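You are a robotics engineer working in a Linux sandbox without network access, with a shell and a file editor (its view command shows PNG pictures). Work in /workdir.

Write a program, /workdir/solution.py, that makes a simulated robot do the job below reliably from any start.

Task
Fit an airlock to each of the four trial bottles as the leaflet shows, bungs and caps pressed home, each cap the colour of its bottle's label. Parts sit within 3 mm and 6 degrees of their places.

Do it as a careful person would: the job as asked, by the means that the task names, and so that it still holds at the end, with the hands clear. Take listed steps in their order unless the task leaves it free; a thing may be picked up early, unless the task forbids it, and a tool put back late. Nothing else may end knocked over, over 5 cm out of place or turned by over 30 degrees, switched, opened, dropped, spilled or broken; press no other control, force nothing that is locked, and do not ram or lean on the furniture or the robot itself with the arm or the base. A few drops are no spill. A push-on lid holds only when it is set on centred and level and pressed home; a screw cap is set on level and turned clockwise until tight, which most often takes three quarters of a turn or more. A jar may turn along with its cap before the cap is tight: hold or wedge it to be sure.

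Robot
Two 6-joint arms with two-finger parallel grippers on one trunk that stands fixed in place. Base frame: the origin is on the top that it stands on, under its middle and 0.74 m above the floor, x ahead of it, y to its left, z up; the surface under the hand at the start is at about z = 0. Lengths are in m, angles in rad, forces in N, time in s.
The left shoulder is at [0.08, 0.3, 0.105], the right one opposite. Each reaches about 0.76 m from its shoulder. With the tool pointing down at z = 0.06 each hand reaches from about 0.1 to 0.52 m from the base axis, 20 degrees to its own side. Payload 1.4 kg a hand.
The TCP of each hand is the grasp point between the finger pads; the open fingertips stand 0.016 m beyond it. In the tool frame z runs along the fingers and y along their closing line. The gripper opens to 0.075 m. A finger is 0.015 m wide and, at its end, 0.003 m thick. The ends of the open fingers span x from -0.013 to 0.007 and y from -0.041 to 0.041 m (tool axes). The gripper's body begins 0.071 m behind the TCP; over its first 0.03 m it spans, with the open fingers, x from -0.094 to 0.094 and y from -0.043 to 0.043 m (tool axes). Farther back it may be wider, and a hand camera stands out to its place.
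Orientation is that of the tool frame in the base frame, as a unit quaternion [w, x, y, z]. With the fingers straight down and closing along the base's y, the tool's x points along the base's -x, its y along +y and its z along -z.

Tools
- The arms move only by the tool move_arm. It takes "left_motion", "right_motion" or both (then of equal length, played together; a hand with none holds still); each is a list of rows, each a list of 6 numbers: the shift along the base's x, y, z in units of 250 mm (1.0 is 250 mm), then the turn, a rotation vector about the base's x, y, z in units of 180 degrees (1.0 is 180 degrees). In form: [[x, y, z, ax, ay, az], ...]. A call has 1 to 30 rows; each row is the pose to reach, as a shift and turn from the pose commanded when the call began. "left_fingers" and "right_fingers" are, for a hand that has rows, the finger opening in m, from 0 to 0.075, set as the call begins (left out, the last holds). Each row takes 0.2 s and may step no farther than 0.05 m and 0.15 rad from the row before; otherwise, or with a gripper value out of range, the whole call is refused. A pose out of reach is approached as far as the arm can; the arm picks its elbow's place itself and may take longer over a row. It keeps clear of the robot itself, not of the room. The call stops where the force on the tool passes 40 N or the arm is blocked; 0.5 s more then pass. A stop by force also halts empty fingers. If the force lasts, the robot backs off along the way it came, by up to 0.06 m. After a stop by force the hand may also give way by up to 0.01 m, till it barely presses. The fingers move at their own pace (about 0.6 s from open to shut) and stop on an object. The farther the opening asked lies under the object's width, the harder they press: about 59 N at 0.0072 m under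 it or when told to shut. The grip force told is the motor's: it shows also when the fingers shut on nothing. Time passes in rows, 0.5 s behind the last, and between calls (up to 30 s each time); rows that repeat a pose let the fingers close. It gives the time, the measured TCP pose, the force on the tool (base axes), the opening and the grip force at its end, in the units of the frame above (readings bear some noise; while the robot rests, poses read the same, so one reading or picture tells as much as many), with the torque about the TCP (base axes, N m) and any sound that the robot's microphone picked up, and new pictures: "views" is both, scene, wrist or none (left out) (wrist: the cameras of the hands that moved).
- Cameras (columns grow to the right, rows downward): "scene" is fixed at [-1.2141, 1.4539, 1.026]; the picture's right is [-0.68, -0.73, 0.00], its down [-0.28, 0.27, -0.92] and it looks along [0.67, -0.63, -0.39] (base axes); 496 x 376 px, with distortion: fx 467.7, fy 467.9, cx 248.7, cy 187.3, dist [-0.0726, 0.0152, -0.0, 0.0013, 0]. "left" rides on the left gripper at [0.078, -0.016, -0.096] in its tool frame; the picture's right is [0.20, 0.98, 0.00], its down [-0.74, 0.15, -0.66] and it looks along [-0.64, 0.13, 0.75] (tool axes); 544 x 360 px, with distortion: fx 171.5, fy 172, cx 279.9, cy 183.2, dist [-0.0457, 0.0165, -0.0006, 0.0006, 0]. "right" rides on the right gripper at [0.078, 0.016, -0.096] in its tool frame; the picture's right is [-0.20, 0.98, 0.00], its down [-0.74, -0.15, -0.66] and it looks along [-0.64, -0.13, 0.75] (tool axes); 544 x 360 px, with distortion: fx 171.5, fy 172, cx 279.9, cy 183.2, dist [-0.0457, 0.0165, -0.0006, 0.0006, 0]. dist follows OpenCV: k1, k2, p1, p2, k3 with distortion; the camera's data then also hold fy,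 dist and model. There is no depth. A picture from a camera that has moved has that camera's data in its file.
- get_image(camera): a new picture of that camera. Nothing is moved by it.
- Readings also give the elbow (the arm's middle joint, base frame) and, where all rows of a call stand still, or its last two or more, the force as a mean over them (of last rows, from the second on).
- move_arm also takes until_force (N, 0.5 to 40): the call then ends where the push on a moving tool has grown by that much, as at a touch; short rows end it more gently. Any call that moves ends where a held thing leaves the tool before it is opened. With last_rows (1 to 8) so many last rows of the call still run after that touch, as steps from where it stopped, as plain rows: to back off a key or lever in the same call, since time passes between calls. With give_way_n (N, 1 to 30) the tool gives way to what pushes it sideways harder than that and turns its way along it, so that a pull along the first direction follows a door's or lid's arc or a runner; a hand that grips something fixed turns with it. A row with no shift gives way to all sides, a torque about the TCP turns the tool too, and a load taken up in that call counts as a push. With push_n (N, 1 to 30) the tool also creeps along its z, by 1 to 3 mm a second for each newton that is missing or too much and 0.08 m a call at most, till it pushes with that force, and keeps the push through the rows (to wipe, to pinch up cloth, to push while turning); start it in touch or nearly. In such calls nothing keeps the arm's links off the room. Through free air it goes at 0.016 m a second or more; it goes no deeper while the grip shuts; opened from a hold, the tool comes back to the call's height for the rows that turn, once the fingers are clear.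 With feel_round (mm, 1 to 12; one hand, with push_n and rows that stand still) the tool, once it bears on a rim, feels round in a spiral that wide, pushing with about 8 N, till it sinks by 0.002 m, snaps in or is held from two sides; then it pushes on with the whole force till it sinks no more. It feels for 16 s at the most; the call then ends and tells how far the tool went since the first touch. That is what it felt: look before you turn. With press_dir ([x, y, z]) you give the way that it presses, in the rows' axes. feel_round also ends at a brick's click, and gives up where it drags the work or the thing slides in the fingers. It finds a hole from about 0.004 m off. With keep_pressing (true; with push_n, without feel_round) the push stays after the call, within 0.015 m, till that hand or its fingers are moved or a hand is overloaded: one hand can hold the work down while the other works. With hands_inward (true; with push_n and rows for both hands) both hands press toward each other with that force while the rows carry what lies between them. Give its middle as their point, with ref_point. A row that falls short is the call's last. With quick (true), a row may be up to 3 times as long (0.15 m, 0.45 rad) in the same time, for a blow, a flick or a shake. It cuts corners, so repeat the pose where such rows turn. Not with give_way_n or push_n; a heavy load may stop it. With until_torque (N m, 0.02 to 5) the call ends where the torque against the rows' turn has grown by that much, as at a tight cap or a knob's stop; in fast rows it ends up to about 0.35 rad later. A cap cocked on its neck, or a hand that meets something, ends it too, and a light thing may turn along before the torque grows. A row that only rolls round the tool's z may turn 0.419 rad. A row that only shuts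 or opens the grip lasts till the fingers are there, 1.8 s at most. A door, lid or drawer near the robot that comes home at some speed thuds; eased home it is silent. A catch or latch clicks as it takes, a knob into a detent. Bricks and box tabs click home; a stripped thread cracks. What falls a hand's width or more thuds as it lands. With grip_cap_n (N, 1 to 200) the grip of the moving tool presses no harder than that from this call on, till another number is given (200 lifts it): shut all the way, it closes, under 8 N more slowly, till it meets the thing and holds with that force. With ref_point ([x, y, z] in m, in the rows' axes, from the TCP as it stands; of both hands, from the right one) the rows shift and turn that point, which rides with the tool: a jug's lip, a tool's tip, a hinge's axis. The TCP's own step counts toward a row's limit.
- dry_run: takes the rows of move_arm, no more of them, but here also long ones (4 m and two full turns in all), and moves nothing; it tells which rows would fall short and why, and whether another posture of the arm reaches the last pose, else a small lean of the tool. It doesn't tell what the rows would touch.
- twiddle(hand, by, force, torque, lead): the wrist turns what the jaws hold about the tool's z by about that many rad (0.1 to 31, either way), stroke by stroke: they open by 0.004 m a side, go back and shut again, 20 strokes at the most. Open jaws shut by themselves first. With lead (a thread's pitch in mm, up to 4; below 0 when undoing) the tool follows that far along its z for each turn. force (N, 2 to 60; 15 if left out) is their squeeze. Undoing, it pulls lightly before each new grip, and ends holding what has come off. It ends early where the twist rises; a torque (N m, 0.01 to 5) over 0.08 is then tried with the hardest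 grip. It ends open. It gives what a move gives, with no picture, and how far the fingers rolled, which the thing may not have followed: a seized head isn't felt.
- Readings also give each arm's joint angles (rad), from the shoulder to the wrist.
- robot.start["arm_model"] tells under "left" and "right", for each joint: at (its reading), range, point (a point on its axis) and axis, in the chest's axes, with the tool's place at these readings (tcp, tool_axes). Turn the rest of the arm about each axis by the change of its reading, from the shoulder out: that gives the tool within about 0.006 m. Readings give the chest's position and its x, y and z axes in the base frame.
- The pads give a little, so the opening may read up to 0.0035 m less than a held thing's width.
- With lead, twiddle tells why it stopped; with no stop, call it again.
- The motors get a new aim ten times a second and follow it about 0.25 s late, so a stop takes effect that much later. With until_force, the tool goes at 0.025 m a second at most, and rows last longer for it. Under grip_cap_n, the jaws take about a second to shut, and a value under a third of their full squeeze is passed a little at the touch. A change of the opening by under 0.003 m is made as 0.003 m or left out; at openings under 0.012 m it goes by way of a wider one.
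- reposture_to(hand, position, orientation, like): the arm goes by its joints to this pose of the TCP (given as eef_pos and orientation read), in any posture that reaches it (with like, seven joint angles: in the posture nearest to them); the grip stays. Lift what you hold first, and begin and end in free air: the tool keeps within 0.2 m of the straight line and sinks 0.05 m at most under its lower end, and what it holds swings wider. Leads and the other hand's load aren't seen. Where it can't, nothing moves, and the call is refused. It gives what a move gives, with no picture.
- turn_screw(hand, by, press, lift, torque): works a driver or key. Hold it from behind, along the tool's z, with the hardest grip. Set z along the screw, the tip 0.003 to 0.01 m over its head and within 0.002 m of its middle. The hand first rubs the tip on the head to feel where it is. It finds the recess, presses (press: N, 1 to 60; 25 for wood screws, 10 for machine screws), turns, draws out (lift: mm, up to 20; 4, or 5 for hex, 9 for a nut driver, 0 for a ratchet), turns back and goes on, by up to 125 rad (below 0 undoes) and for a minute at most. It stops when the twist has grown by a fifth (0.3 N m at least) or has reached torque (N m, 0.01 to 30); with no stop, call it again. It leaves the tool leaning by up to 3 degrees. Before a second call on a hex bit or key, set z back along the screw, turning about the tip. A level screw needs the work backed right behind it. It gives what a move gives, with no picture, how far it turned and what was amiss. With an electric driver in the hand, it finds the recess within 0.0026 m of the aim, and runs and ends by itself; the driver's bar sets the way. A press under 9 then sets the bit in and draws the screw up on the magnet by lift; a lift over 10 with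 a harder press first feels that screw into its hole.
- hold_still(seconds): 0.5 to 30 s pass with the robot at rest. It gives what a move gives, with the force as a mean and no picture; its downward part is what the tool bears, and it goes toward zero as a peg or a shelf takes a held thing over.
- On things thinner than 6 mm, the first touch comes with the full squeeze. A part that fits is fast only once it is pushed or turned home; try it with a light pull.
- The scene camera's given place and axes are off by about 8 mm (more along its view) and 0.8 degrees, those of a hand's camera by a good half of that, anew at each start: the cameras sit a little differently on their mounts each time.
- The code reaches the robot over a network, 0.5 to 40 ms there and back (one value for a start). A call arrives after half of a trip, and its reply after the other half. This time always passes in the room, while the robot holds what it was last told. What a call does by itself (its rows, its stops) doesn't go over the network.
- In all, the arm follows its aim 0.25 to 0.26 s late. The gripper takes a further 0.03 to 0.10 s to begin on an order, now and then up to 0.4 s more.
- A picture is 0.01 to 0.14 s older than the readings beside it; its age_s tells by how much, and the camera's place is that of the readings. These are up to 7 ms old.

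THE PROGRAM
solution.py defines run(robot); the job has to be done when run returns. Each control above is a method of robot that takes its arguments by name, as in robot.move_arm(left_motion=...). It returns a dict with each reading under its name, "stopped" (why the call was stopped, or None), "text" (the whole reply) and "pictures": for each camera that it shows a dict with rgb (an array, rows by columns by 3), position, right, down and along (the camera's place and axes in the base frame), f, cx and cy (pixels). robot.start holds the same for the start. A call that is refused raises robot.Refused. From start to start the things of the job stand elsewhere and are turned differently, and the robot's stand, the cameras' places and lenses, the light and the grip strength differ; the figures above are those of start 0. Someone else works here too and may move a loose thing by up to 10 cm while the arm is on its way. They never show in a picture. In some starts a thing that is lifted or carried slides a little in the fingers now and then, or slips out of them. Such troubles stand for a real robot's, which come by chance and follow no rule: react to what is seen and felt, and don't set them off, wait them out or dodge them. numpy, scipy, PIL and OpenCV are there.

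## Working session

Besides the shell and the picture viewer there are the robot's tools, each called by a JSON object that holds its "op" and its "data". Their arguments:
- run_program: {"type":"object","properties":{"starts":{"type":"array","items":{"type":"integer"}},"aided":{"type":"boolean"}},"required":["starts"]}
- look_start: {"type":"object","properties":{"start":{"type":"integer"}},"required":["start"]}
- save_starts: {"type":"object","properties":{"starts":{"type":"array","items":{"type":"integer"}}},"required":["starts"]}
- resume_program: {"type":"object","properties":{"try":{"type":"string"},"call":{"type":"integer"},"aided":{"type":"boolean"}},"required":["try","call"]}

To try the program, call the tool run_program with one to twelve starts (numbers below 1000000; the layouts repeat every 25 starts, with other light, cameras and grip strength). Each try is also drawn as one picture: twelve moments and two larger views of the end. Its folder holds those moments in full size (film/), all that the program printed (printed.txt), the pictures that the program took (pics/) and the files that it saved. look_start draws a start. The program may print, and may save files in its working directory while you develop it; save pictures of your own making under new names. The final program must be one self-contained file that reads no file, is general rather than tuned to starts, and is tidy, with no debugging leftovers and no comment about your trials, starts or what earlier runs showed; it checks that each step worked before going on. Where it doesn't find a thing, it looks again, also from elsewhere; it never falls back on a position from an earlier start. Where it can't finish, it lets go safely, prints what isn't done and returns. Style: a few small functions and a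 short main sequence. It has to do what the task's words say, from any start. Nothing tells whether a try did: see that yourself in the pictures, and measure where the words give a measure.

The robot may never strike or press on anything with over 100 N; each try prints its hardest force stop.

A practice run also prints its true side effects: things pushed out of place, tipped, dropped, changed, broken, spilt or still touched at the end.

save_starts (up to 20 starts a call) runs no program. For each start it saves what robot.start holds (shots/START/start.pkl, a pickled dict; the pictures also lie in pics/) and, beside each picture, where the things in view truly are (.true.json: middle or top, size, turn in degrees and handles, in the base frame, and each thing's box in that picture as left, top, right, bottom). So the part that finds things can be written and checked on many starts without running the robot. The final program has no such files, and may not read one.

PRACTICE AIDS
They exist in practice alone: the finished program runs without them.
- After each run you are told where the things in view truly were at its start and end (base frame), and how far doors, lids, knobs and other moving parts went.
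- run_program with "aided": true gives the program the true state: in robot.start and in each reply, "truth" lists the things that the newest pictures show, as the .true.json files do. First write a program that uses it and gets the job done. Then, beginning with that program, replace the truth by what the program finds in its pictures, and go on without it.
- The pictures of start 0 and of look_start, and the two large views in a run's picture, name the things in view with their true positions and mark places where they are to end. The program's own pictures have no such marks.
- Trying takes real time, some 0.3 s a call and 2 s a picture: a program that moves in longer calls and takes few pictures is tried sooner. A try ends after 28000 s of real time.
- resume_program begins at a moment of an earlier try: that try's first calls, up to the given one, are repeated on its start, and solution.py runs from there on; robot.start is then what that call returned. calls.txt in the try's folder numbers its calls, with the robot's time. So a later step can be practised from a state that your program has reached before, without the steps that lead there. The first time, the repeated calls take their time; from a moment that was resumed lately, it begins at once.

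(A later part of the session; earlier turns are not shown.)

View /workdir/tmp/m.png

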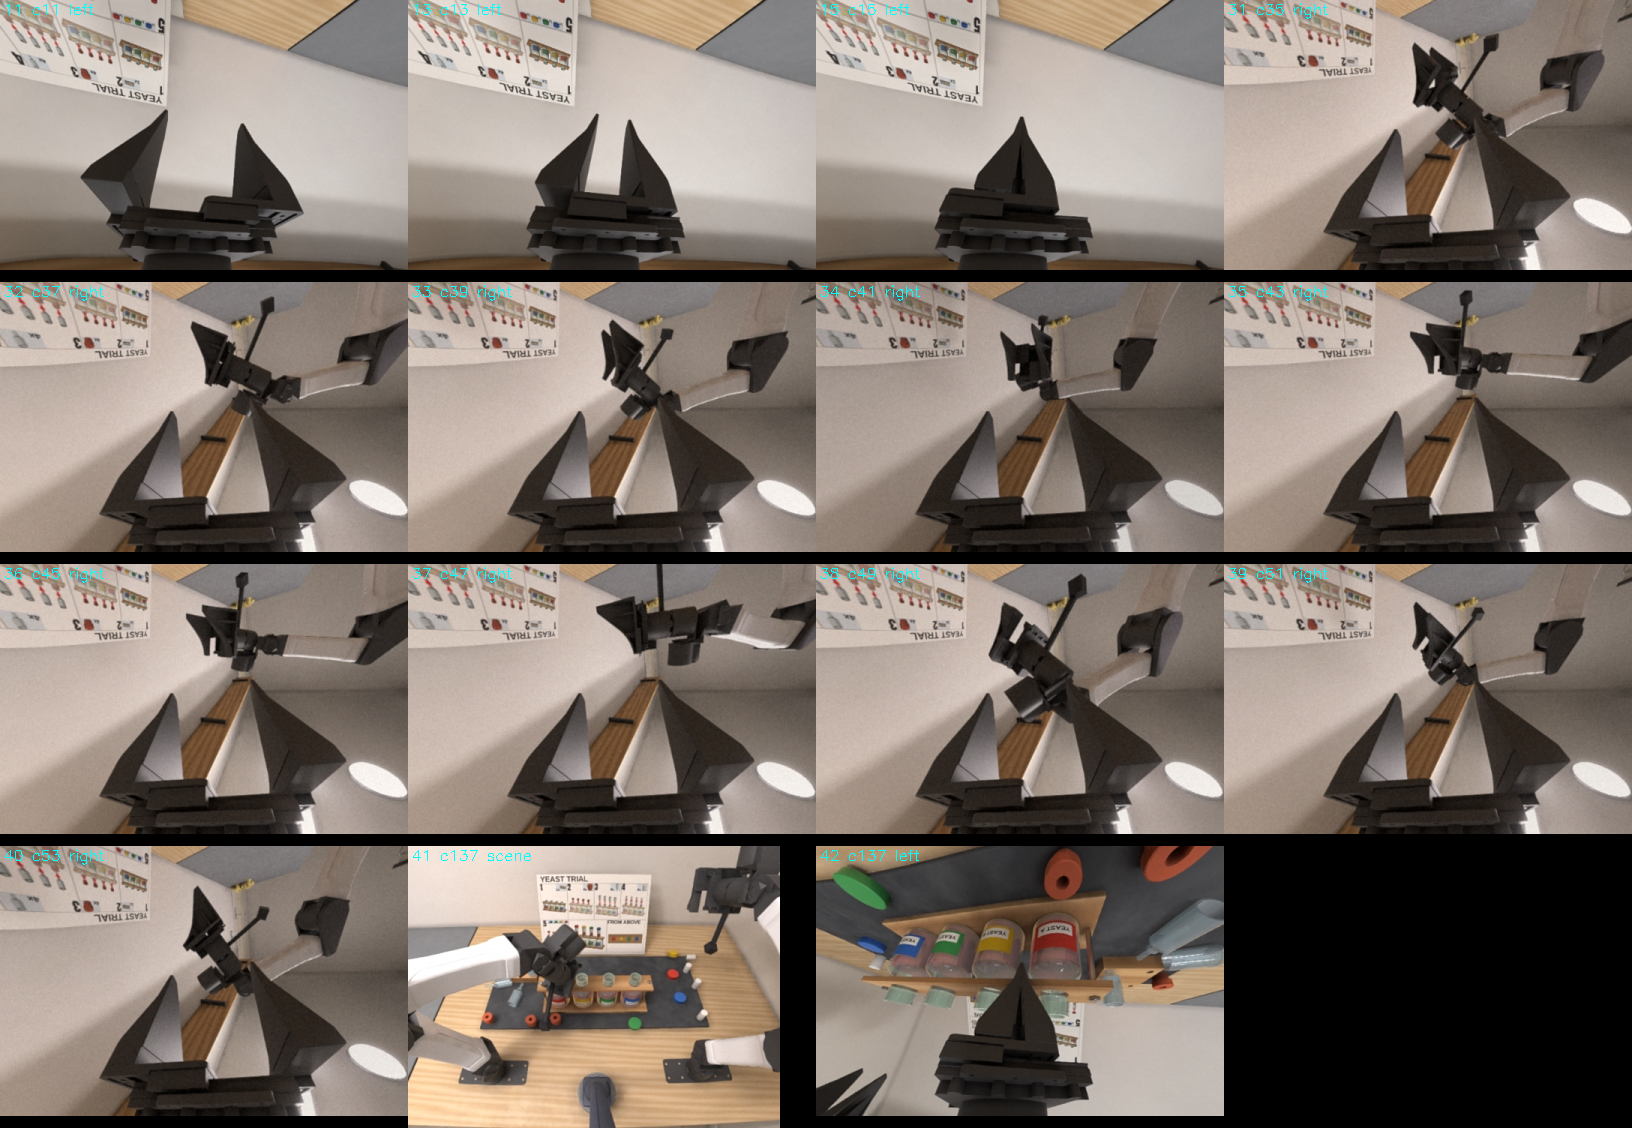

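```bash
cd /workdir; ls -la . dev tmp runs; cat dev/kin.py dev/exp_base.py dev/e3.py
```

```text
.:
total 44
drwxr-xr-x  8 agent agent 4096 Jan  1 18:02 .
drwxr-xr-x 22 root  root  4096 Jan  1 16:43 ..
drwxr-xr-x  2 agent agent 4096 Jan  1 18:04 dev
drwxr-xr-x  2 agent agent 4096 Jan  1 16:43 pics
drwxr-xr-x  8 agent agent 4096 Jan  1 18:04 runs
drwxr-xr-x 34 agent agent 4096 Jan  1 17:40 shots
-rw-r--r--  1 agent agent 6265 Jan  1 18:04 solution.py
drwxr-xr-x  3 agent agent 4096 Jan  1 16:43 start0
drwxr-xr-x  2 agent agent 4096 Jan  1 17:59 tmp

dev:
total 48
drwxr-xr-x 2 agent agent 4096 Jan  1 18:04 .
drwxr-xr-x 8 agent agent 4096 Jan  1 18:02 ..
-rw-r--r-- 1 agent agent 1618 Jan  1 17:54 board0.py
-rw-r--r-- 1 agent agent  797 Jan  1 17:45 boxpnp.py
-rw-r--r-- 1 agent agent 1134 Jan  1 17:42 e1.py
-rw-r--r-- 1 agent agent 2426 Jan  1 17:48 e2.py
-rw-r--r-- 1 agent agent 2334 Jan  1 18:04 e3.py
-rw-r--r-- 1 agent agent 2925 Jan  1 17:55 edge.py
-rw-r--r-- 1 agent agent 2227 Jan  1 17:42 exp_base.py
-rw-r--r-- 1 agent agent 1242 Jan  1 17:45 geo.py
-rw-r--r-- 1 agent agent 1704 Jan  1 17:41 kin.py
-rw-r--r-- 1 agent agent 1155 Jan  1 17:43 view.py

runs:
total 32
drwxr-xr-x 8 agent agent 4096 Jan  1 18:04 .
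drwxr-xr-x 8 agent agent 4096 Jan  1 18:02 ..
drwxr-xr-x 3 agent agent 4096 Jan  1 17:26 002_start1
drwxr-xr-x 4 agent agent 4096 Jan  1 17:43 004_start2
drwxr-xr-x 4 agent agent 4096 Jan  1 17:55 005_start1
drwxr-xr-x 4 agent agent 4096 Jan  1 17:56 005_start10
drwxr-xr-x 4 agent agent 4096 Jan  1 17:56 005_start21
drwxr-xr-x 4 agent agent 4096 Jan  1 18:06 006_start2

tmp:
total 9888
drwxr-xr-x 2 agent agent    4096 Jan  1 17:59 .
drwxr-xr-x 8 agent agent    4096 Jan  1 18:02 ..
-rw-r--r-- 1 agent agent 2567186 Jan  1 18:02 a.png
-rw-r--r-- 1 agent agent    6352 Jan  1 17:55 ba.py
-rw-r--r-- 1 agent agent    2604 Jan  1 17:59 err.py
-rw-r--r-- 1 agent agent 2448528 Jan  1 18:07 m.png
-rw-r--r-- 1 agent agent     688 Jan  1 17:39 mont.py
-rw-r--r-- 1 agent agent     456 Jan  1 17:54 ov.py
-rw-r--r-- 1 agent agent     879 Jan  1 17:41 reach.py
-rw-r--r-- 1 agent agent 2461537 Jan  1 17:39 scenes0.png
-rw-r--r-- 1 agent agent 2598164 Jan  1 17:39 scenes1.png
-rw-r--r-- 1 agent agent    1031 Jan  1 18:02 t.py
-rw-r--r-- 1 agent agent     558 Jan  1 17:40 tr.py
-rw-r--r-- 1 agent agent     648 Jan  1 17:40 tr2.py
import numpy as np
from scipy.spatial.transform import Rotation as Rot
J=[0,1,3,4,5,6]
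def rotv(v): return Rot.from_rotvec(v).as_matrix()
def logr(R): return Rot.from_matrix(R).as_rotvec()
def pose(R,p):
    T=np.eye(4); T[:3,:3]=R; T[:3,3]=p; return T
def axrot(a,t):
    K=np.array([[0,-a[2],a[1]],[a[2],0,-a[0]],[-a[1],a[0],0]])
    return np.eye(3)+np.sin(t)*K+(1-np.cos(t))*K@K
class Kin:
    def __init__(s,m,chest):
        c=np.array(chest)
        s.at=np.array(m['at'])[J]; s.lim=np.array(m['range'])[J]
        s.pt=np.array(m['point'])[J]+c
        s.ax=np.array(m['axis'],float)[J]; s.ax/=np.linalg.norm(s.ax,axis=1)[:,None]
        s.T0=pose(Rot.from_matrix(np.array(m['tool_axes']).T).as_matrix(),np.array(m['tcp'])+c)
    def fk(s,q,full=False):
        R=np.eye(3); p=np.zeros(3); P=[];A=[]
        for i in range(6):
            P.append(R@s.pt[i]+p); A.append(R@s.ax[i])
            r=axrot(s.ax[i],q[i]-s.at[i])
            p=p+R@(s.pt[i]-r@s.pt[i]); R=R@r
        T=pose(R,p)@s.T0
        return (T,np.array(P),np.array(A)) if full else T
    def ik(s,T,q0,n=40):
        q=np.array(q0,float)
        for _ in range(n):
            C,P,A=s.fk(q,True)
            e=np.r_[T[:3,3]-C[:3,3],0.2*logr(T[:3,:3]@C[:3,:3].T)]
            if np.linalg.norm(e)<1e-4: return q
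            Jm=np.vstack([np.cross(A,C[:3,3]-P).T,0.2*A.T])
            d=Jm.T@np.linalg.solve(Jm@Jm.T+1e-4*np.eye(6),e)
            d*=min(1,0.5/np.abs(d).max())
            q=np.clip(q+d,s.lim[:,0],s.lim[:,1])
        return None
DOWN=np.diag([-1.,1,-1])
def tool(yaw,pitch,roll=0):
    "pitch>0: fingers lean forward (away from the camera side)"
    return rotv([0,0,yaw])@rotv([0,-pitch,0])@rotv([roll,0,0])@DOWN
import pickle, time
def quatR(q): return Rot.from_quat([q[1],q[2],q[3],q[0]]).as_matrix()
class Rig:
    def __init__(s,robot):
        s.robot=robot; s.last=robot.start; s.log=[('start',{},robot.start)]
        s.kin={h:Kin(robot.start['arm_model'][h],robot.start['chest position']) for h in('left','right')}
        s.cmd={h:s.read(h) for h in s.kin}
    def read(s,h): return pose(quatR(s.last[h+'_orientation']),s.last[h+'_eef_pos'])
    def q(s,h): return np.array(s.last[h+'_joint angles'])[J]
    def call(s,name,**kw):
        r=getattr(s.robot,name)(**kw)
        s.log.append((name,kw,r))
        if 'left_eef_pos' in r: s.last=r
        return r
    def save(s):
        pickle.dump(s.log,open('log.pkl','wb'))
    def rows(s,h,Ts,hold=0,**kw):
        out=None
        Ts=list(Ts)+[Ts[-1]]*hold
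        for i in range(0,len(Ts),30):
            C=s.cmd[h]; ch=Ts[i:i+30]
            rows=[[*((T[:3,3]-C[:3,3])/0.25),*(logr(T[:3,:3]@C[:3,:3].T)/np.pi)] for T in ch]
            rows=[[float(x) for x in r] for r in rows]
            out=s.call('move_arm',**{h+'_motion':rows},**kw)
            s.cmd[h]=ch[-1]
            if out['stopped']:
                print('STOP',out['stopped']); s.cmd[h]=s.read(h); break
        return out
    def line(s,h,T,step=0.04,rstep=0.13,**kw):
        C=s.cmd[h]; d=T[:3,3]-C[:3,3]; w=logr(T[:3,:3]@C[:3,:3].T)
        n=max(1,int(np.ceil(max(np.linalg.norm(d)/step,np.linalg.norm(w)/rstep))))
        return s.rows(h,[pose(rotv(w*t)@C[:3,:3],C[:3,3]+d*t) for t in np.arange(1,n+1)/n],**kw)
    def shift(s,h,d,**kw):
        T=s.cmd[h].copy(); T[:3,3]+=d; return s.line(h,T,**kw)
    def pic(s,c): return s.call('get_image',camera=c)
    def err(s,h,T):
        M=s.read(h); return (1000*(M[:3,3]-T[:3,3])).round(1),np.degrees(logr(M[:3,:3]@T[:3,:3].T)).round(2)
    def settle(s,h,T,n=3,tol=0.0007):
        for i in range(n):
            M=s.read(h); d=T[:3,3]-M[:3,3]; w=logr(T[:3,:3]@M[:3,:3].T)
            if np.linalg.norm(d)<tol and np.linalg.norm(w)<0.01: break
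            C=s.cmd[h]; s.line(h,pose(rotv(w)@C[:3,:3],C[:3,3]+d))
            print('   settle',*s.err(h,T))
def P(p,yaw,pitch,roll=0): return pose(tool(np.radians(yaw),np.radians(pitch),np.radians(roll)),p)
def jpath(g,h,q1,**kw):
    k=g.kin[h]; q0=k.ik(g.cmd[h],g.q(h))
    n=1
    while True:
        Ts=[k.fk(q0+(q1-q0)*t) for t in np.arange(n+1)/n]
        if all(np.linalg.norm(a[:3,3]-b[:3,3])<0.04 and np.linalg.norm(logr(a[:3,:3]@b[:3,:3].T))<0.13 for a,b in zip(Ts,Ts[1:])): break
        n+=1
    return g.rows(h,Ts[1:],hold=1,**kw)
def go(g,h,T,**kw):
    q=g.kin[h].ik(T,g.q(h))
    if q is None: print('no ik',T[:3,3]); return
    return jpath(g,h,q,**kw)
def run(robot):
    g=Rig(robot); f=open('ctl.txt','w')
    try:
        for h,sg in(('left',1),('right',-1)):
            go(g,h,P([.4,sg*.3,.21],0,25))
            for p,y,pi in [([.3,.3,.17],-60,0),([.3,.3,.17],60,0),([.25,.32,.16],0,5),([.3,.25,.22],-90,10),([.38,.3,.18],-110,-10),([.33,.2,.25],-40,25),([.35,.1,.25],-60,35),([.35,.1,.25],10,30),([.4,.3,.21],0,25)]:
                go(g,h,P([p[0],sg*p[1],p[2]],sg*y,pi),views='wrist')
            go(g,h,P([.42,sg*.3,.3],0,60))
            for w in(.075,.05,.03,.015,0,.075): g.rows(h,[g.cmd[h]],hold=3,views='wrist',**{h+'_fingers':w})
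        go(g,'right',P([.30,-.10,.37],70,75))
        for y,pi,ro in [(0,45,0),(-20,60,0),(-45,45,0),(-90,45,0),(-90,70,0),(-60,80,0),(-60,80,0),(30,45,0),(-20,90,0),(-20,45,40),(-20,45,-40),(-20,30,0)]:
            if go(g,'left',P([.40,.12,.27],y,pi,ro)): g.pic('right')
        go(g,'right',P([.42,-.3,.3],0,60))
        h='left'
        for base in [P([.295,.12,.22],-40,45),P([.295,-.12,.22],-50,55)]:
            go(g,h,base); M0=base[:3,3]
            def show(tag): print(tag,(1000*(g.cmd[h][:3,3]-M0)).round(1),*g.err(h,g.cmd[h]),g.last[h+'_wrist_force'],g.last['time'],file=f)
            show('arrive')
            for i in range(4): g.shift(h,[0,0,0]); show('hold')
            g.call('hold_still',seconds=2); show('still')
            for d in [[0,1,0]]*4+[[0,-1,0]]*4+[[1,0,0]]*4+[[-1,0,0]]*4+[[0,0,-1]]*3+[[0,0,1]]*3+[[0,3,0],[0,0,0],[0,-3,0],[0,0,0],[3,0,0],[0,0,0],[-3,0,0],[0,0,0],[0,0,-20],[0,0,20],[0,0,-20],[0,0,20]]:
                g.shift(h,np.array(d)/1000); show(str(d))
        go(g,h,P([.22,.08,.22],-20,35),left_fingers=0); go(g,h,P([.225,.08,.123],-20,35))
        r=g.shift(h,[.06,0,0],step=.004,until_force=25,views='both'); print(r['text'][:400])
        g.shift(h,[-.03,0,0]); g.shift(h,[0,0,.08],views='both')
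    finally: g.save(); f.close()
```

```bash
cd /workdir; cat dev/geo.py dev/edge.py dev/view.py; cat tmp/ba.py
```

```text
import numpy as np, cv2
from kin import *
def cam_pose(p):
    R=np.array([p['right'],p['down'],p['along']]).T
    u,_,vt=np.linalg.svd(R)
    return pose(u@vt,p['position'])
def proj(p,T,X):
    c=(np.asarray(X)-T[:3,3])@T[:3,:3]
    z=np.maximum(c[...,2],1e-3); x=c[...,0]/z; y=c[...,1]/z
    k1,k2,p1,p2,_=p['dist']; r2=np.minimum(x*x+y*y,6); g=1+k1*r2+k2*r2*r2
    return np.stack([p['f']*(x*g+2*p1*x*y+p2*(r2+2*x*x))+p['cx'],p['fy']*(y*g+p1*(r2+2*y*y)+2*p2*x*y)+p['cy']],-1)
def ray(p,T,uv):
    Kc=np.array([[p['f'],0,p['cx']],[0,p['fy'],p['cy']],[0,0,1]])
    n=cv2.undistortPointsIter(np.asarray(uv,float).reshape(-1,1,2),Kc,np.asarray(p['dist'],float),None,None,(3,30,1e-9))[:,0]
    d=np.c_[n,np.ones(len(n))]@T[:3,:3].T
    return d/np.linalg.norm(d,axis=1)[:,None]
def basis(a):
    u=np.cross(a,[1,0,0] if abs(a[0])<0.8 else [0,1,0]); u/=np.linalg.norm(u); return u,np.cross(a,u)
def ring(c,a,r,h,n=48):
    u,v=basis(a); t=np.arange(n)*2*np.pi/n
    return c+h*a+r*(np.cos(t)[:,None]*u+np.sin(t)[:,None]*v)
PROF={'body':[(3,-46),(4,-44),(4,-20),(7,-20),(7,-15),(17,-5),(17,46)],
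      'bung':[(11,-15.5),(13,0),(16,0),(16,15.5)],'cup':[(11,-19),(10.5,19)],'cap':[(20.5,-7.5),(20.5,7.5)]}
def kind(name): return name.split()[-1]
from geo import *
from scipy.spatial import ConvexHull
class Piece:
    def __init__(s,pts):
        s.pts=np.asarray(pts,float); h=ConvexHull(s.pts); s.eq=h.equations
        f,k=np.nonzero(h.neighbors>np.arange(len(h.neighbors))[:,None]); g=h.neighbors[f,k]
        keep=np.einsum('ij,ij->i',s.eq[f,:3],s.eq[g,:3])<0.99999
        f,g,k=f[keep],g[keep],k[keep]
        s.faces=np.c_[f,g]; s.ends=np.c_[h.simplices[f,(k+1)%3],h.simplices[f,(k+2)%3]]
        s.planes=np.unique(s.eq.round(7),axis=0)
    def outline(s,eye,step):
        front=s.eq[:,:3]@eye+s.eq[:,3]>0
        on=front[s.faces[:,0]]!=front[s.faces[:,1]]
        ends=s.ends[on]; a,b=s.pts[ends[:,0]],s.pts[ends[:,1]]
        out=s.eq[s.faces[on],:3].sum(1)
        n=np.cross(a-eye,b-eye); n*=np.sign(np.sum(n*out,1))[:,None]/np.linalg.norm(n,axis=1)[:,None]
        ua,ub=[(v-eye)/np.linalg.norm(v-eye,axis=1)[:,None] for v in(a,b)]
        ang=np.arccos(np.clip(np.sum(ua*ub,1),-1,1))
        cum=np.r_[0,np.cumsum(ang)]; t=np.arange(step/2,cum[-1],step); i=np.searchsorted(cum,t)-1
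        w=(t-cum[i])/ang[i]
        da,db=np.linalg.norm(a-eye,axis=1)[i],np.linalg.norm(b-eye,axis=1)[i]
        sa,sb=np.sin((1-w)*ang[i])/da,np.sin(w*ang[i])/db; w=sb/(sa+sb)
        return a[i]+w[:,None]*(b-a)[i],n[i],ends[i],w
    def hides(s,eye,P,far=0.995):
        d=(P-eye)@s.planes[:,:3].T; e=s.planes[:,:3]@eye+s.planes[:,3]
        with np.errstate(divide='ignore',invalid='ignore'): t=-e/d
        t0=np.where(d<0,t,0).max(1); t1=np.where(d>0,t,np.inf).min(1)
        return (t0<t1)&(t0<far)&(t1>0)
def lathe(prof,n=40):
    return np.vstack([ring(np.zeros(3),np.array([0,0,1.]),r,h,n) for r,h in prof])
def boxpts(c,half,z0,z1):
    return np.array([[c[0]+a*half[0],c[1]+b*half[1],z] for a in(-1,1) for b in(-1,1) for z in(z0,z1)])
def sample(img,uv):
    return cv2.remap(img,uv[...,0].astype(np.float32),uv[...,1].astype(np.float32),cv2.INTER_LINEAR,borderMode=cv2.BORDER_REPLICATE)
def normals2d(p,T,P,N):
    d=P-T[:3,3]; t=np.cross(N,d); t/=np.linalg.norm(t,axis=1)[:,None]
    uv=proj(p,T,P); tt=proj(p,T,P+1e-4*t)-uv; n=np.c_[tt[:,1],-tt[:,0]]; n/=np.linalg.norm(n,axis=1)[:,None]+1e-12
    return uv,n*np.sign(np.sum(n*(proj(p,T,P+1e-4*N)-uv),1))[:,None]
def search(img,like,uv,n,reach,sign=1):
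    s=np.arange(-reach-2,reach+2.01,0.5); g=uv[:,None]+s[None,:,None]*n[:,None]
    C=sample(img,g); G=np.linalg.norm(C[:,6:-2]-C[:,2:-6],axis=2) if False else np.linalg.norm(C[:,5:-3]-C[:,3:-5],axis=2)
    if like is not None:
        L=sample(like,g); G=G*np.clip(sign*(L[:,:-8]-L[:,8:])*2,0,1)
    s=s[4:-4]; sc=np.sqrt(G)*np.exp(-0.5*(s/reach)**2)
    k=np.clip(sc.argmax(1),1,len(s)-2); i=np.arange(len(k))
    k=np.clip(k+np.argmax([G[i,k-1],G[i,k],G[i,k+1]],axis=0)-1,1,len(s)-2)
    a,b,c=G[i,k-1],G[i,k],G[i,k+1]
    ok=(b>=a)&(b>=c)&(b>6)
    return s[k]+0.5*np.clip(0.5*(a-c)/np.minimum(a-2*b+c,-1e-6),-.5,.5),np.where(ok,np.clip(b/20,0,1),0)
import sys,pickle,cv2,numpy as np,glob
def pics(run):
    log=pickle.load(open(f'{run}/log.pkl','rb'))
    out=[]
    for i,(n,kw,r) in enumerate(log):
        for c,p in (r.get('pictures') or {}).items(): out.append((i,c,p))
    return log,out
def montage(ims,cols,fn,labels=None,scale=1):
    ims=[cv2.resize(im,None,fx=scale,fy=scale,interpolation=cv2.INTER_CUBIC if scale>1 else cv2.INTER_AREA) if scale!=1 else im.copy() for im in ims]
    H=max(i.shape[0] for i in ims); W=max(i.shape[1] for i in ims)
    rows=(len(ims)+cols-1)//cols
    M=np.zeros((rows*H,cols*W,3),np.uint8)
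    for k,im in enumerate(ims):
        im=np.ascontiguousarray(im)
        if labels: cv2.putText(im,str(labels[k]),(3,14),0,0.5,(0,255,255),1)
        M[k//cols*H:k//cols*H+im.shape[0],k%cols*W:k%cols*W+im.shape[1]]=im
    cv2.imwrite(fn,M[...,::-1])
if __name__=='__main__':
    log,ps=pics(sys.argv[1]); sel=eval('np.r_['+sys.argv[2]+']'); sel=[k for k in sel if k<len(ps)]
    print(len(ps),'pictures')
    montage([ps[k][2]['rgb'] for k in sel],int(sys.argv[3]),'tmp/m.png',[f'{k} c{ps[k][0]} {ps[k][1]}' for k in sel],float(sys.argv[4]) if len(sys.argv)>4 else 1)
import sys; sys.path.insert(0,'dev')
from edge import *; from view import *
import scipy.sparse as sp
np.set_printoptions(precision=2,suppress=True,linewidth=170)
run,mx,my,rx,ry=sys.argv[1],*map(float,sys.argv[2:6])
log,ps=pics(run); st=log[0][2]
K={h:Kin(st['arm_model'][h],st['chest position']) for h in('left','right')}
G=dict(mx=mx,my=my,mw=.16,ml=.38,mz=.009,rx=rx,ry=ry,bw=.046,bl=.175,bz=.019,tx=0,tw=.027,tl=.175,tz0=.117,tz1=.125,kx=.075,ky=.26,kw=.05,kl=.05,kz=.036,nr=.0175,ni=.0135,nz=.146,pitch=.08,
       bungr=.016,bungh=0.,plug1=.013,plug0=.011,capr=.0205,cupr=.011,cupt=.0105)
names=list(G); g0=np.array([G[k] for k in names]); gs=np.array([.0002 if k in('mx','my','mw','ml','mz','kz','nz') else .005 for k in names])
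truth={}
for _,_,r in log:
    for t in r.get('truth',[]): truth[tuple(t['centre'])]=t
up=[t for t in truth.values() if t['tilt']==0 and kind(t['name']) in('bung','cap','cup')]
def world(g):
    G=dict(zip(names,g)); W=[]
    W.append(('mat',boxpts((G['mx'],G['my']),(G['mw'],G['ml']),0,G['mz'])))
    W.append(('wood',boxpts((G['rx'],G['ry']),(G['bw'],G['bl']),G['mz'],G['bz'])))
    W.append(('wood',boxpts((G['rx']+G['tx'],G['ry']),(G['tw'],G['tl']),G['tz0'],G['tz1'])))
    W.append(('wood',boxpts((G['mx']+G['kx'],G['my']+G['ky']),(G['kw'],G['kl']),G['mz'],G['kz'])))
    for k in range(4):
        c=[G['rx'],G['ry']+(k-1.5)*G['pitch'],0]
        W.append(('neck',lathe([(G['nr'],G['tz1']+.003),(G['nr'],G['nz'])])+c))
        W.append(('mouth',lathe([(G['ni'],G['nz']),(G['ni'],G['nz']+.0001)])+c))
        W.append(('hide',lathe([(.034,.02),(.034,.1),(.018,.115)],12)+c))
    for t in up:
        k=kind(t['name']); c=np.array(t['centre']); base=0.009 if t['foot_top_z'][0]>.004 else 0; c[2]=base
        if k=='bung': W+=[('bung',lathe([(G['bungr'],.0155+G['bungh']),(G['bungr'],.031)])+c),('bung',lathe([(G['plug0'],0),(G['plug1'],.0155)])+c)]
        if k=='cap': W.append(('cap',lathe([(G['capr'],0),(G['capr'],.015)])+c))
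        if k=='cup': W.append(('cup',lathe([(G['cupr'],0),(G['cupt'],.038)])+c))
    return W
V=[]
for i,c,p in ps:
    if c=='scene': continue
    img=cv2.GaussianBlur(p['rgb'].astype(np.float32),(0,0),0.7); l=np.log(img+12)
    V.append(dict(c=c,p=p,T0=cam_pose(p),q=np.array(log[i][2][c+'_joint angles'])[J],img=img,i=i,
       wood=np.clip((img[...,0]-.8*img[...,2]-10)/70,0,1),bung=np.clip((l[...,0]-l[...,1]-.3)/.4,0,1)))
own={}
for c in K:
    m=np.percentile([v['p']['rgb'].max(2) for v in V if v['c']==c],80,axis=0)<105; m[:130]=0
    own[c]=cv2.dilate(m.astype(np.uint8),np.ones((7,7)))
def campose(v,a,d):
    k=K[v['c']]; T=k.fk(v['q']+a[:6])@np.linalg.inv(k.fk(v['q']))@v['T0']@pose(rotv(a[9:12]),a[6:9])
    return pose(rotv(d[3:])@T[:3,:3],T[:3,3]+d[:3])
A={c:np.zeros(12) for c in K}; As=np.r_[[.03]*6,[.006]*3,[.008]*3]; g=g0.copy(); D=np.zeros((len(V),6))
ng=len(g)
for it,(reach,ds,geo) in enumerate([(24,.1,0),(18,.1,0),(14,.1,0),(10,.2,1),(8,.3,1),(6,.6,1),(5,1,1),(4,1,1),(3,2,1),(3,2,1),(2,3,1),(2,3,1)]):
    W=world(g); pieces=[Piece(x) for _,x in W]; dW=[]
    for j in range(ng):
        e=g.copy(); e[j]+=1e-4; dW.append([(b[1]-a[1])/1e-4 for a,b in zip(W,world(e))])
    dW=[np.array([d[k] for d in dW]) for k in range(len(W))]
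    n=ng+24+6*len(V); H=np.zeros((n,n)); B=np.zeros(n); allr=[]
    for vi,v in enumerate(V):
        a=A[v['c']]; T=campose(v,a,D[vi]); eye=T[:3,3]; Ps=[];Ns=[];Rs=[];Ws=[];Js=[];Es=[]
        for k,((kd,_),pc) in enumerate(zip(W,pieces)):
            if kd=='hide' or (reach>10 and kd not in('mat','wood')): continue
            P,N,ends,w=pc.outline(eye,0.03 if kd in('mat','wood') else 0.015)
            if not len(P): continue
            c=(P-eye)@T[:3,:3]; uv,nn=normals2d(v['p'],T,P,N)
            ok=(c[:,2]>0.02)&(uv[:,0]>3)&(uv[:,0]<540)&(uv[:,1]>3)&(uv[:,1]<356)&(np.hypot(c[:,0],c[:,1])<2.3*c[:,2])
            ok[ok]=own[v['c']][uv[ok,1].astype(int),uv[ok,0].astype(int)]==0
            for j,o in enumerate(pieces):
                if j!=k and j>0 and W[j][0]!='mouth' and ok.any(): ok[ok]=~o.hides(eye,P[ok])
            if not ok.any(): continue
            P,uv,nn,ends,w=P[ok],uv[ok],nn[ok],ends[ok],w[ok]
            s,wt=search(v['img'],{'mat':v['wood'],'wood':v['wood'],'bung':v['bung']}.get(kd),uv,nn,reach,-1 if kd=='mat' else 1)
            dP=dW[k][:,ends[:,0]]*(1-w)[:,None]+dW[k][:,ends[:,1]]*w[:,None]
            Ps.append(P);Ns.append(nn);Rs.append(s);Ws.append(wt);Js.append(dP);Es.append(uv)
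        if not Ps: v['H']=np.zeros((6,6)); continue
        P,nn,r,wt,uv=map(np.concatenate,(Ps,Ns,Rs,Ws,Es)); dP=np.concatenate(Js,1)
        jp=np.stack([np.sum((proj(v['p'],T,P+1e-5*e)-uv)*nn,1)/1e-5 for e in np.eye(3)],1)
        jc=np.c_[-jp,np.cross(jp,P-eye)]
        ja=[]
        for e in np.eye(12):
            U=campose(v,a+1e-5*e,D[vi]); ja.append(np.r_[U[:3,3]-eye,logr(U[:3,:3]@T[:3,:3].T)]/1e-5)
        Jm=np.c_[np.einsum('gij,ij->ig',dP,jp)*geo,jc@np.array(ja).T,jc]
        if not geo: Jm[:,[5,6]]=np.einsum('gij,ij->ig',dP,jp)[:,[5,6]]
        sg=max(0.4,reach/4); wt=wt/(1+(r/sg)**2)**2/sg**2/3
        idx=np.r_[:ng,ng+(12 if v['c']=='right' else 0)+np.arange(12),ng+24+6*vi+np.arange(6)]
        H[np.ix_(idx,idx)]+=Jm.T@(Jm*wt[:,None]); B[idx]+=Jm.T@(wt*r); allr.append(r[wt>0])
        v['dbg']=(uv,nn,r,wt); v['H']=jc.T@(jc*wt[:,None]); v['T']=T
    x=np.r_[g-g0,A['left'],A['right'],D.ravel()]; sig=np.r_[gs,As,As,np.tile(np.r_[[.002]*3,[.01]*3]*ds,len(V))]
    dx=np.linalg.solve(H+np.diag(sig**-2),B-x/sig**2)*(1.5 if reach>5 else 1)
    g+=dx[:ng]; A['left']+=dx[ng:ng+12]; A['right']+=dx[ng+12:ng+24]; D+=dx[ng+24:].reshape(-1,6)
    r=np.concatenate(allr); print(reach,len(r),np.median(np.abs(r)).round(2),(np.abs(r)<1).mean().round(2))
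print({k:round(1000*x,1) for k,x in zip(names,g.tolist())})
for c in K: print(c,np.degrees(A[c][:6]),1000*A[c][6:9],np.degrees(A[c][9:]))
print('dev',1000*D[:,:3].std(0),np.degrees(D[:,3:].std(0)))
pickle.dump([dict(c=v['c'],q=v['q'],T0=v['T0'],T=campose(v,A[v['c']],D[i]),H=v['H'],i=v['i']) for i,v in enumerate(V)],open(run+'/true_cams.pkl','wb'))
ims=[]
for k in [3,5,12,16,47,52]:
    v=V[k]; im=cv2.resize(v['p']['rgb'],None,fx=1.5,fy=1.5)
    for u,n_,r,w in zip(*v['dbg']): cv2.circle(im,tuple(int(x) for x in (u+.5)*1.5),1,(0,255,0) if w>0 and abs(r)<0.7 else (255,0,0),-1)
    ims.append(im)
montage(ims,2,'tmp/a.png')
```

```bash
cd /workdir; python3 dev/view.py runs/006_start2 3:17 3; python3 - <<'E'
import pickle
st=pickle.load(open('shots/0/start.pkl','rb'))
print(st.keys()); print(st['arm_model']['left']); print(st['text'][:1500] if 'text' in st else '')
E
cat tmp/err.py; ls start0/pics; cat start0/pics/000_left.json
```

```text
45 pictures
dict_keys(['stopped', 'text', 'time', 'left_eef_pos', 'left_orientation', 'left_wrist_force', 'left_torque', 'left_gripper_width', 'left_gripper_force', 'left_joint angles', 'left_elbow', 'right_eef_pos', 'right_orientation', 'right_wrist_force', 'right_torque', 'right_gripper_width', 'right_gripper_force', 'right_joint angles', 'right_elbow', 'chest position', 'chest axes', 'pictures', 'arm_model'])
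{'at': [0.00698, 0.43965, 0.0, 1.32279, 1.39644, 1.56765, 0.0075], 'range': [[-2.58309, 3.01942], [-1.53589, 2.05949], [0.0, 0.0], [0.03491, 3.05433], [-1.53589, 1.53589], [0.03491, 3.10669], [-2.05949, 2.05949]], 'point': [[0.06, 0.3, -0.0409], [0.08, 0.2998, 0.0], [0.08, 0.2998, 0.0], [0.1924, 0.299, 0.2389], [0.4443, 0.2973, 0.2512], [0.4825, 0.297, 0.1765], [0.4424, 0.2972, 0.1419]], 'axis': [[0.0, 0.0, -1.0], [0.007, 1.0, 0.0], [0.0, 0.0, 0.0], [0.007, 1.0, 0.0], [0.007, 1.0, 0.0], [0.9998, -0.007, -0.0172], [0.0172, 0.0031, 0.9998]], 'slides': [False, False, False, False, False, False, False], 'tcp': [0.3962, 0.2968, 0.0117], 'tool_axes': [[-0.9999, -0.0004, 0.0172], [-0.0005, 1.0, -0.0031], [-0.0172, -0.0031, -0.9998]]}
time: 0.0
left_eef_pos: [0.3962, 0.2969, 0.1167]
left_orientation: [-0.009, 0.0, 1.0, -0.002]
left_wrist_force: [0.7, -0.2, -0.6]
left_torque: [0.0, -0.01, 0.0]
left_gripper_width: 0.0751
left_gripper_force: 0.2
left_joint angles: [0.007, 0.44, 0.0, 1.323, 1.396, 1.567, 0.007]
left_elbow: [0.192, 0.299, 0.3438]
right_eef_pos: [0.3965, -0.2967, 0.1218]
right_orientation: [-0.013, 0.0, 1.0, 0.002]
right_wrist_force: [-1.2, 0.1, 0.6]
right_torque: [-0.01, -0.01, -0.02]
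right_gripper_width: 0.0751
right_gripper_force: 0.0
right_joint angles: [0.007, 0.452, 0.0, 1.286, 1.429, 1.566, 0.007]
right_elbow: [0.1949, -0.299, 0.343]
chest position: [0.0001, 0.0001, 0.1052]
chest axes: [[1.0, 0.0, 0.0], [0.0, 1.0, 0.0], [0.0, 0.0, 1.0]]
import sys; sys.path.insert(0,'dev')
from geo import *; from view import *
from scipy.optimize import least_squares
np.set_printoptions(precision=2,suppress=True,linewidth=190)
def grav(k,q):
    T,P,A=k.fk(q,True)
    ms=[((P[1]+P[2])/2,1.4,2),((P[2]+P[3])/2,1.0,3),((P[3]+P[4])/2,.45,4),(P[4],.4,5),(T[:3,3]+T[:3,:3]@[-.035,0,-.09],.7,6)]
    return np.array([sum(m*A[j]@np.cross(c-P[j],[0,0,-9.8]) for c,m,l in ms if l>j) for j in range(6)])
for run in sys.argv[1:]:
    log=pickle.load(open(run+'/log.pkl','rb')); st=log[0][2]; V=pickle.load(open(run+'/true_cams.pkl','rb'))
    for c in('left','right'):
        k=Kin(st['arm_model'][c],st['chest position']); W=[v for v in V if v['c']==c]
        for v in W:
            C=np.linalg.inv(v['H']+np.diag(np.r_[[1/.006**2]*3,[1/.03**2]*3]))+np.diag(np.r_[[.0004**2]*3,[.001**2]*3])
            v['L']=np.linalg.cholesky(np.linalg.inv(C)).T; v['g']=grav(k,v['q']); v['M']=np.linalg.inv(k.fk(v['q']))@v['T0']
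            j=v['i']-1
            v['dir']=np.sign(v['q']-np.array(log[j][2][c+'_joint angles'])[J]) if j>=0 else np.zeros(6)
        qm=np.mean([v['q'] for v in W],0)
        blocks={'off':(6,.05),'mount':(6,.008),'grav':(6,.01),'gain':(6,.03),'back':(6,.01),'gsign':(6,.01),'base':(6,.01),'sin':(12,.03),'sin2':(12,.02)}
        def res(x,use,raw=False):
            b={};i=0
            for u in use: b[u]=x[i:i+blocks[u][0]]*blocks[u][1]; i+=blocks[u][0]
            z=lambda n:b.get(n,np.zeros(blocks[n][0])); out=[]
            for v in W:
                q=v['q']+z('off')+z('grav')*v['g']+z('gain')*(v['q']-qm)+z('back')*v['dir']+z('gsign')*np.tanh(v['g']/.05)+z('sin')[:6]*np.sin(v['q'])+z('sin')[6:]*np.cos(v['q'])+z('sin2')[:6]*np.sin(2*v['q'])+z('sin2')[6:]*np.cos(2*v['q'])
                T=pose(rotv(z('base')[3:]),z('base')[:3])@k.fk(q)@v['M']@pose(rotv(z('mount')[3:]),z('mount')[:3])
                e=np.r_[T[:3,3]-v['T'][:3,3],logr(T[:3,:3]@v['T'][:3,:3].T)]; out.append(e if raw else v['L']@e)
            return (np.array(out),b) if raw else np.r_[np.ravel(out),x]
        print(run,c)
        for extra in [[],['grav'],['gain'],['back'],['gsign'],['back','grav'],['gsign','back']]:
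            use=['off','mount','base']+extra; n=sum(blocks[u][0] for u in use)
            o=least_squares(res,np.zeros(n),args=(use,),loss='soft_l1',max_nfev=12); e,b=res(o.x,use,True)
            print('  ',extra,round(o.cost),1000*np.median(abs(e[:,:3]),0)*1.5,np.degrees(np.median(abs(e[:,3:]),0))*1.5,*[np.degrees(b[u]) for u in extra[:2]],*([np.degrees(b['off']),1000*b['base'][:3],np.degrees(b['base'][3:])] if not extra else []))
000_left.json
000_left.png
000_right.json
000_right.png
000_scene.json
000_scene.png
{"position": [0.3191, 0.2802, 0.215], "right": [-0.2044, 0.9789, 0.0003], "down": [0.7494, 0.1563, 0.6434], "along": [0.6298, 0.1317, -0.7655], "f": 171.5, "cx": 279.9, "cy": 183.2, "fy": 172.0, "dist": [-0.0457, 0.0165, -0.0006, 0.0006, 0], "model": "radial", "age_s": 0.022}
```

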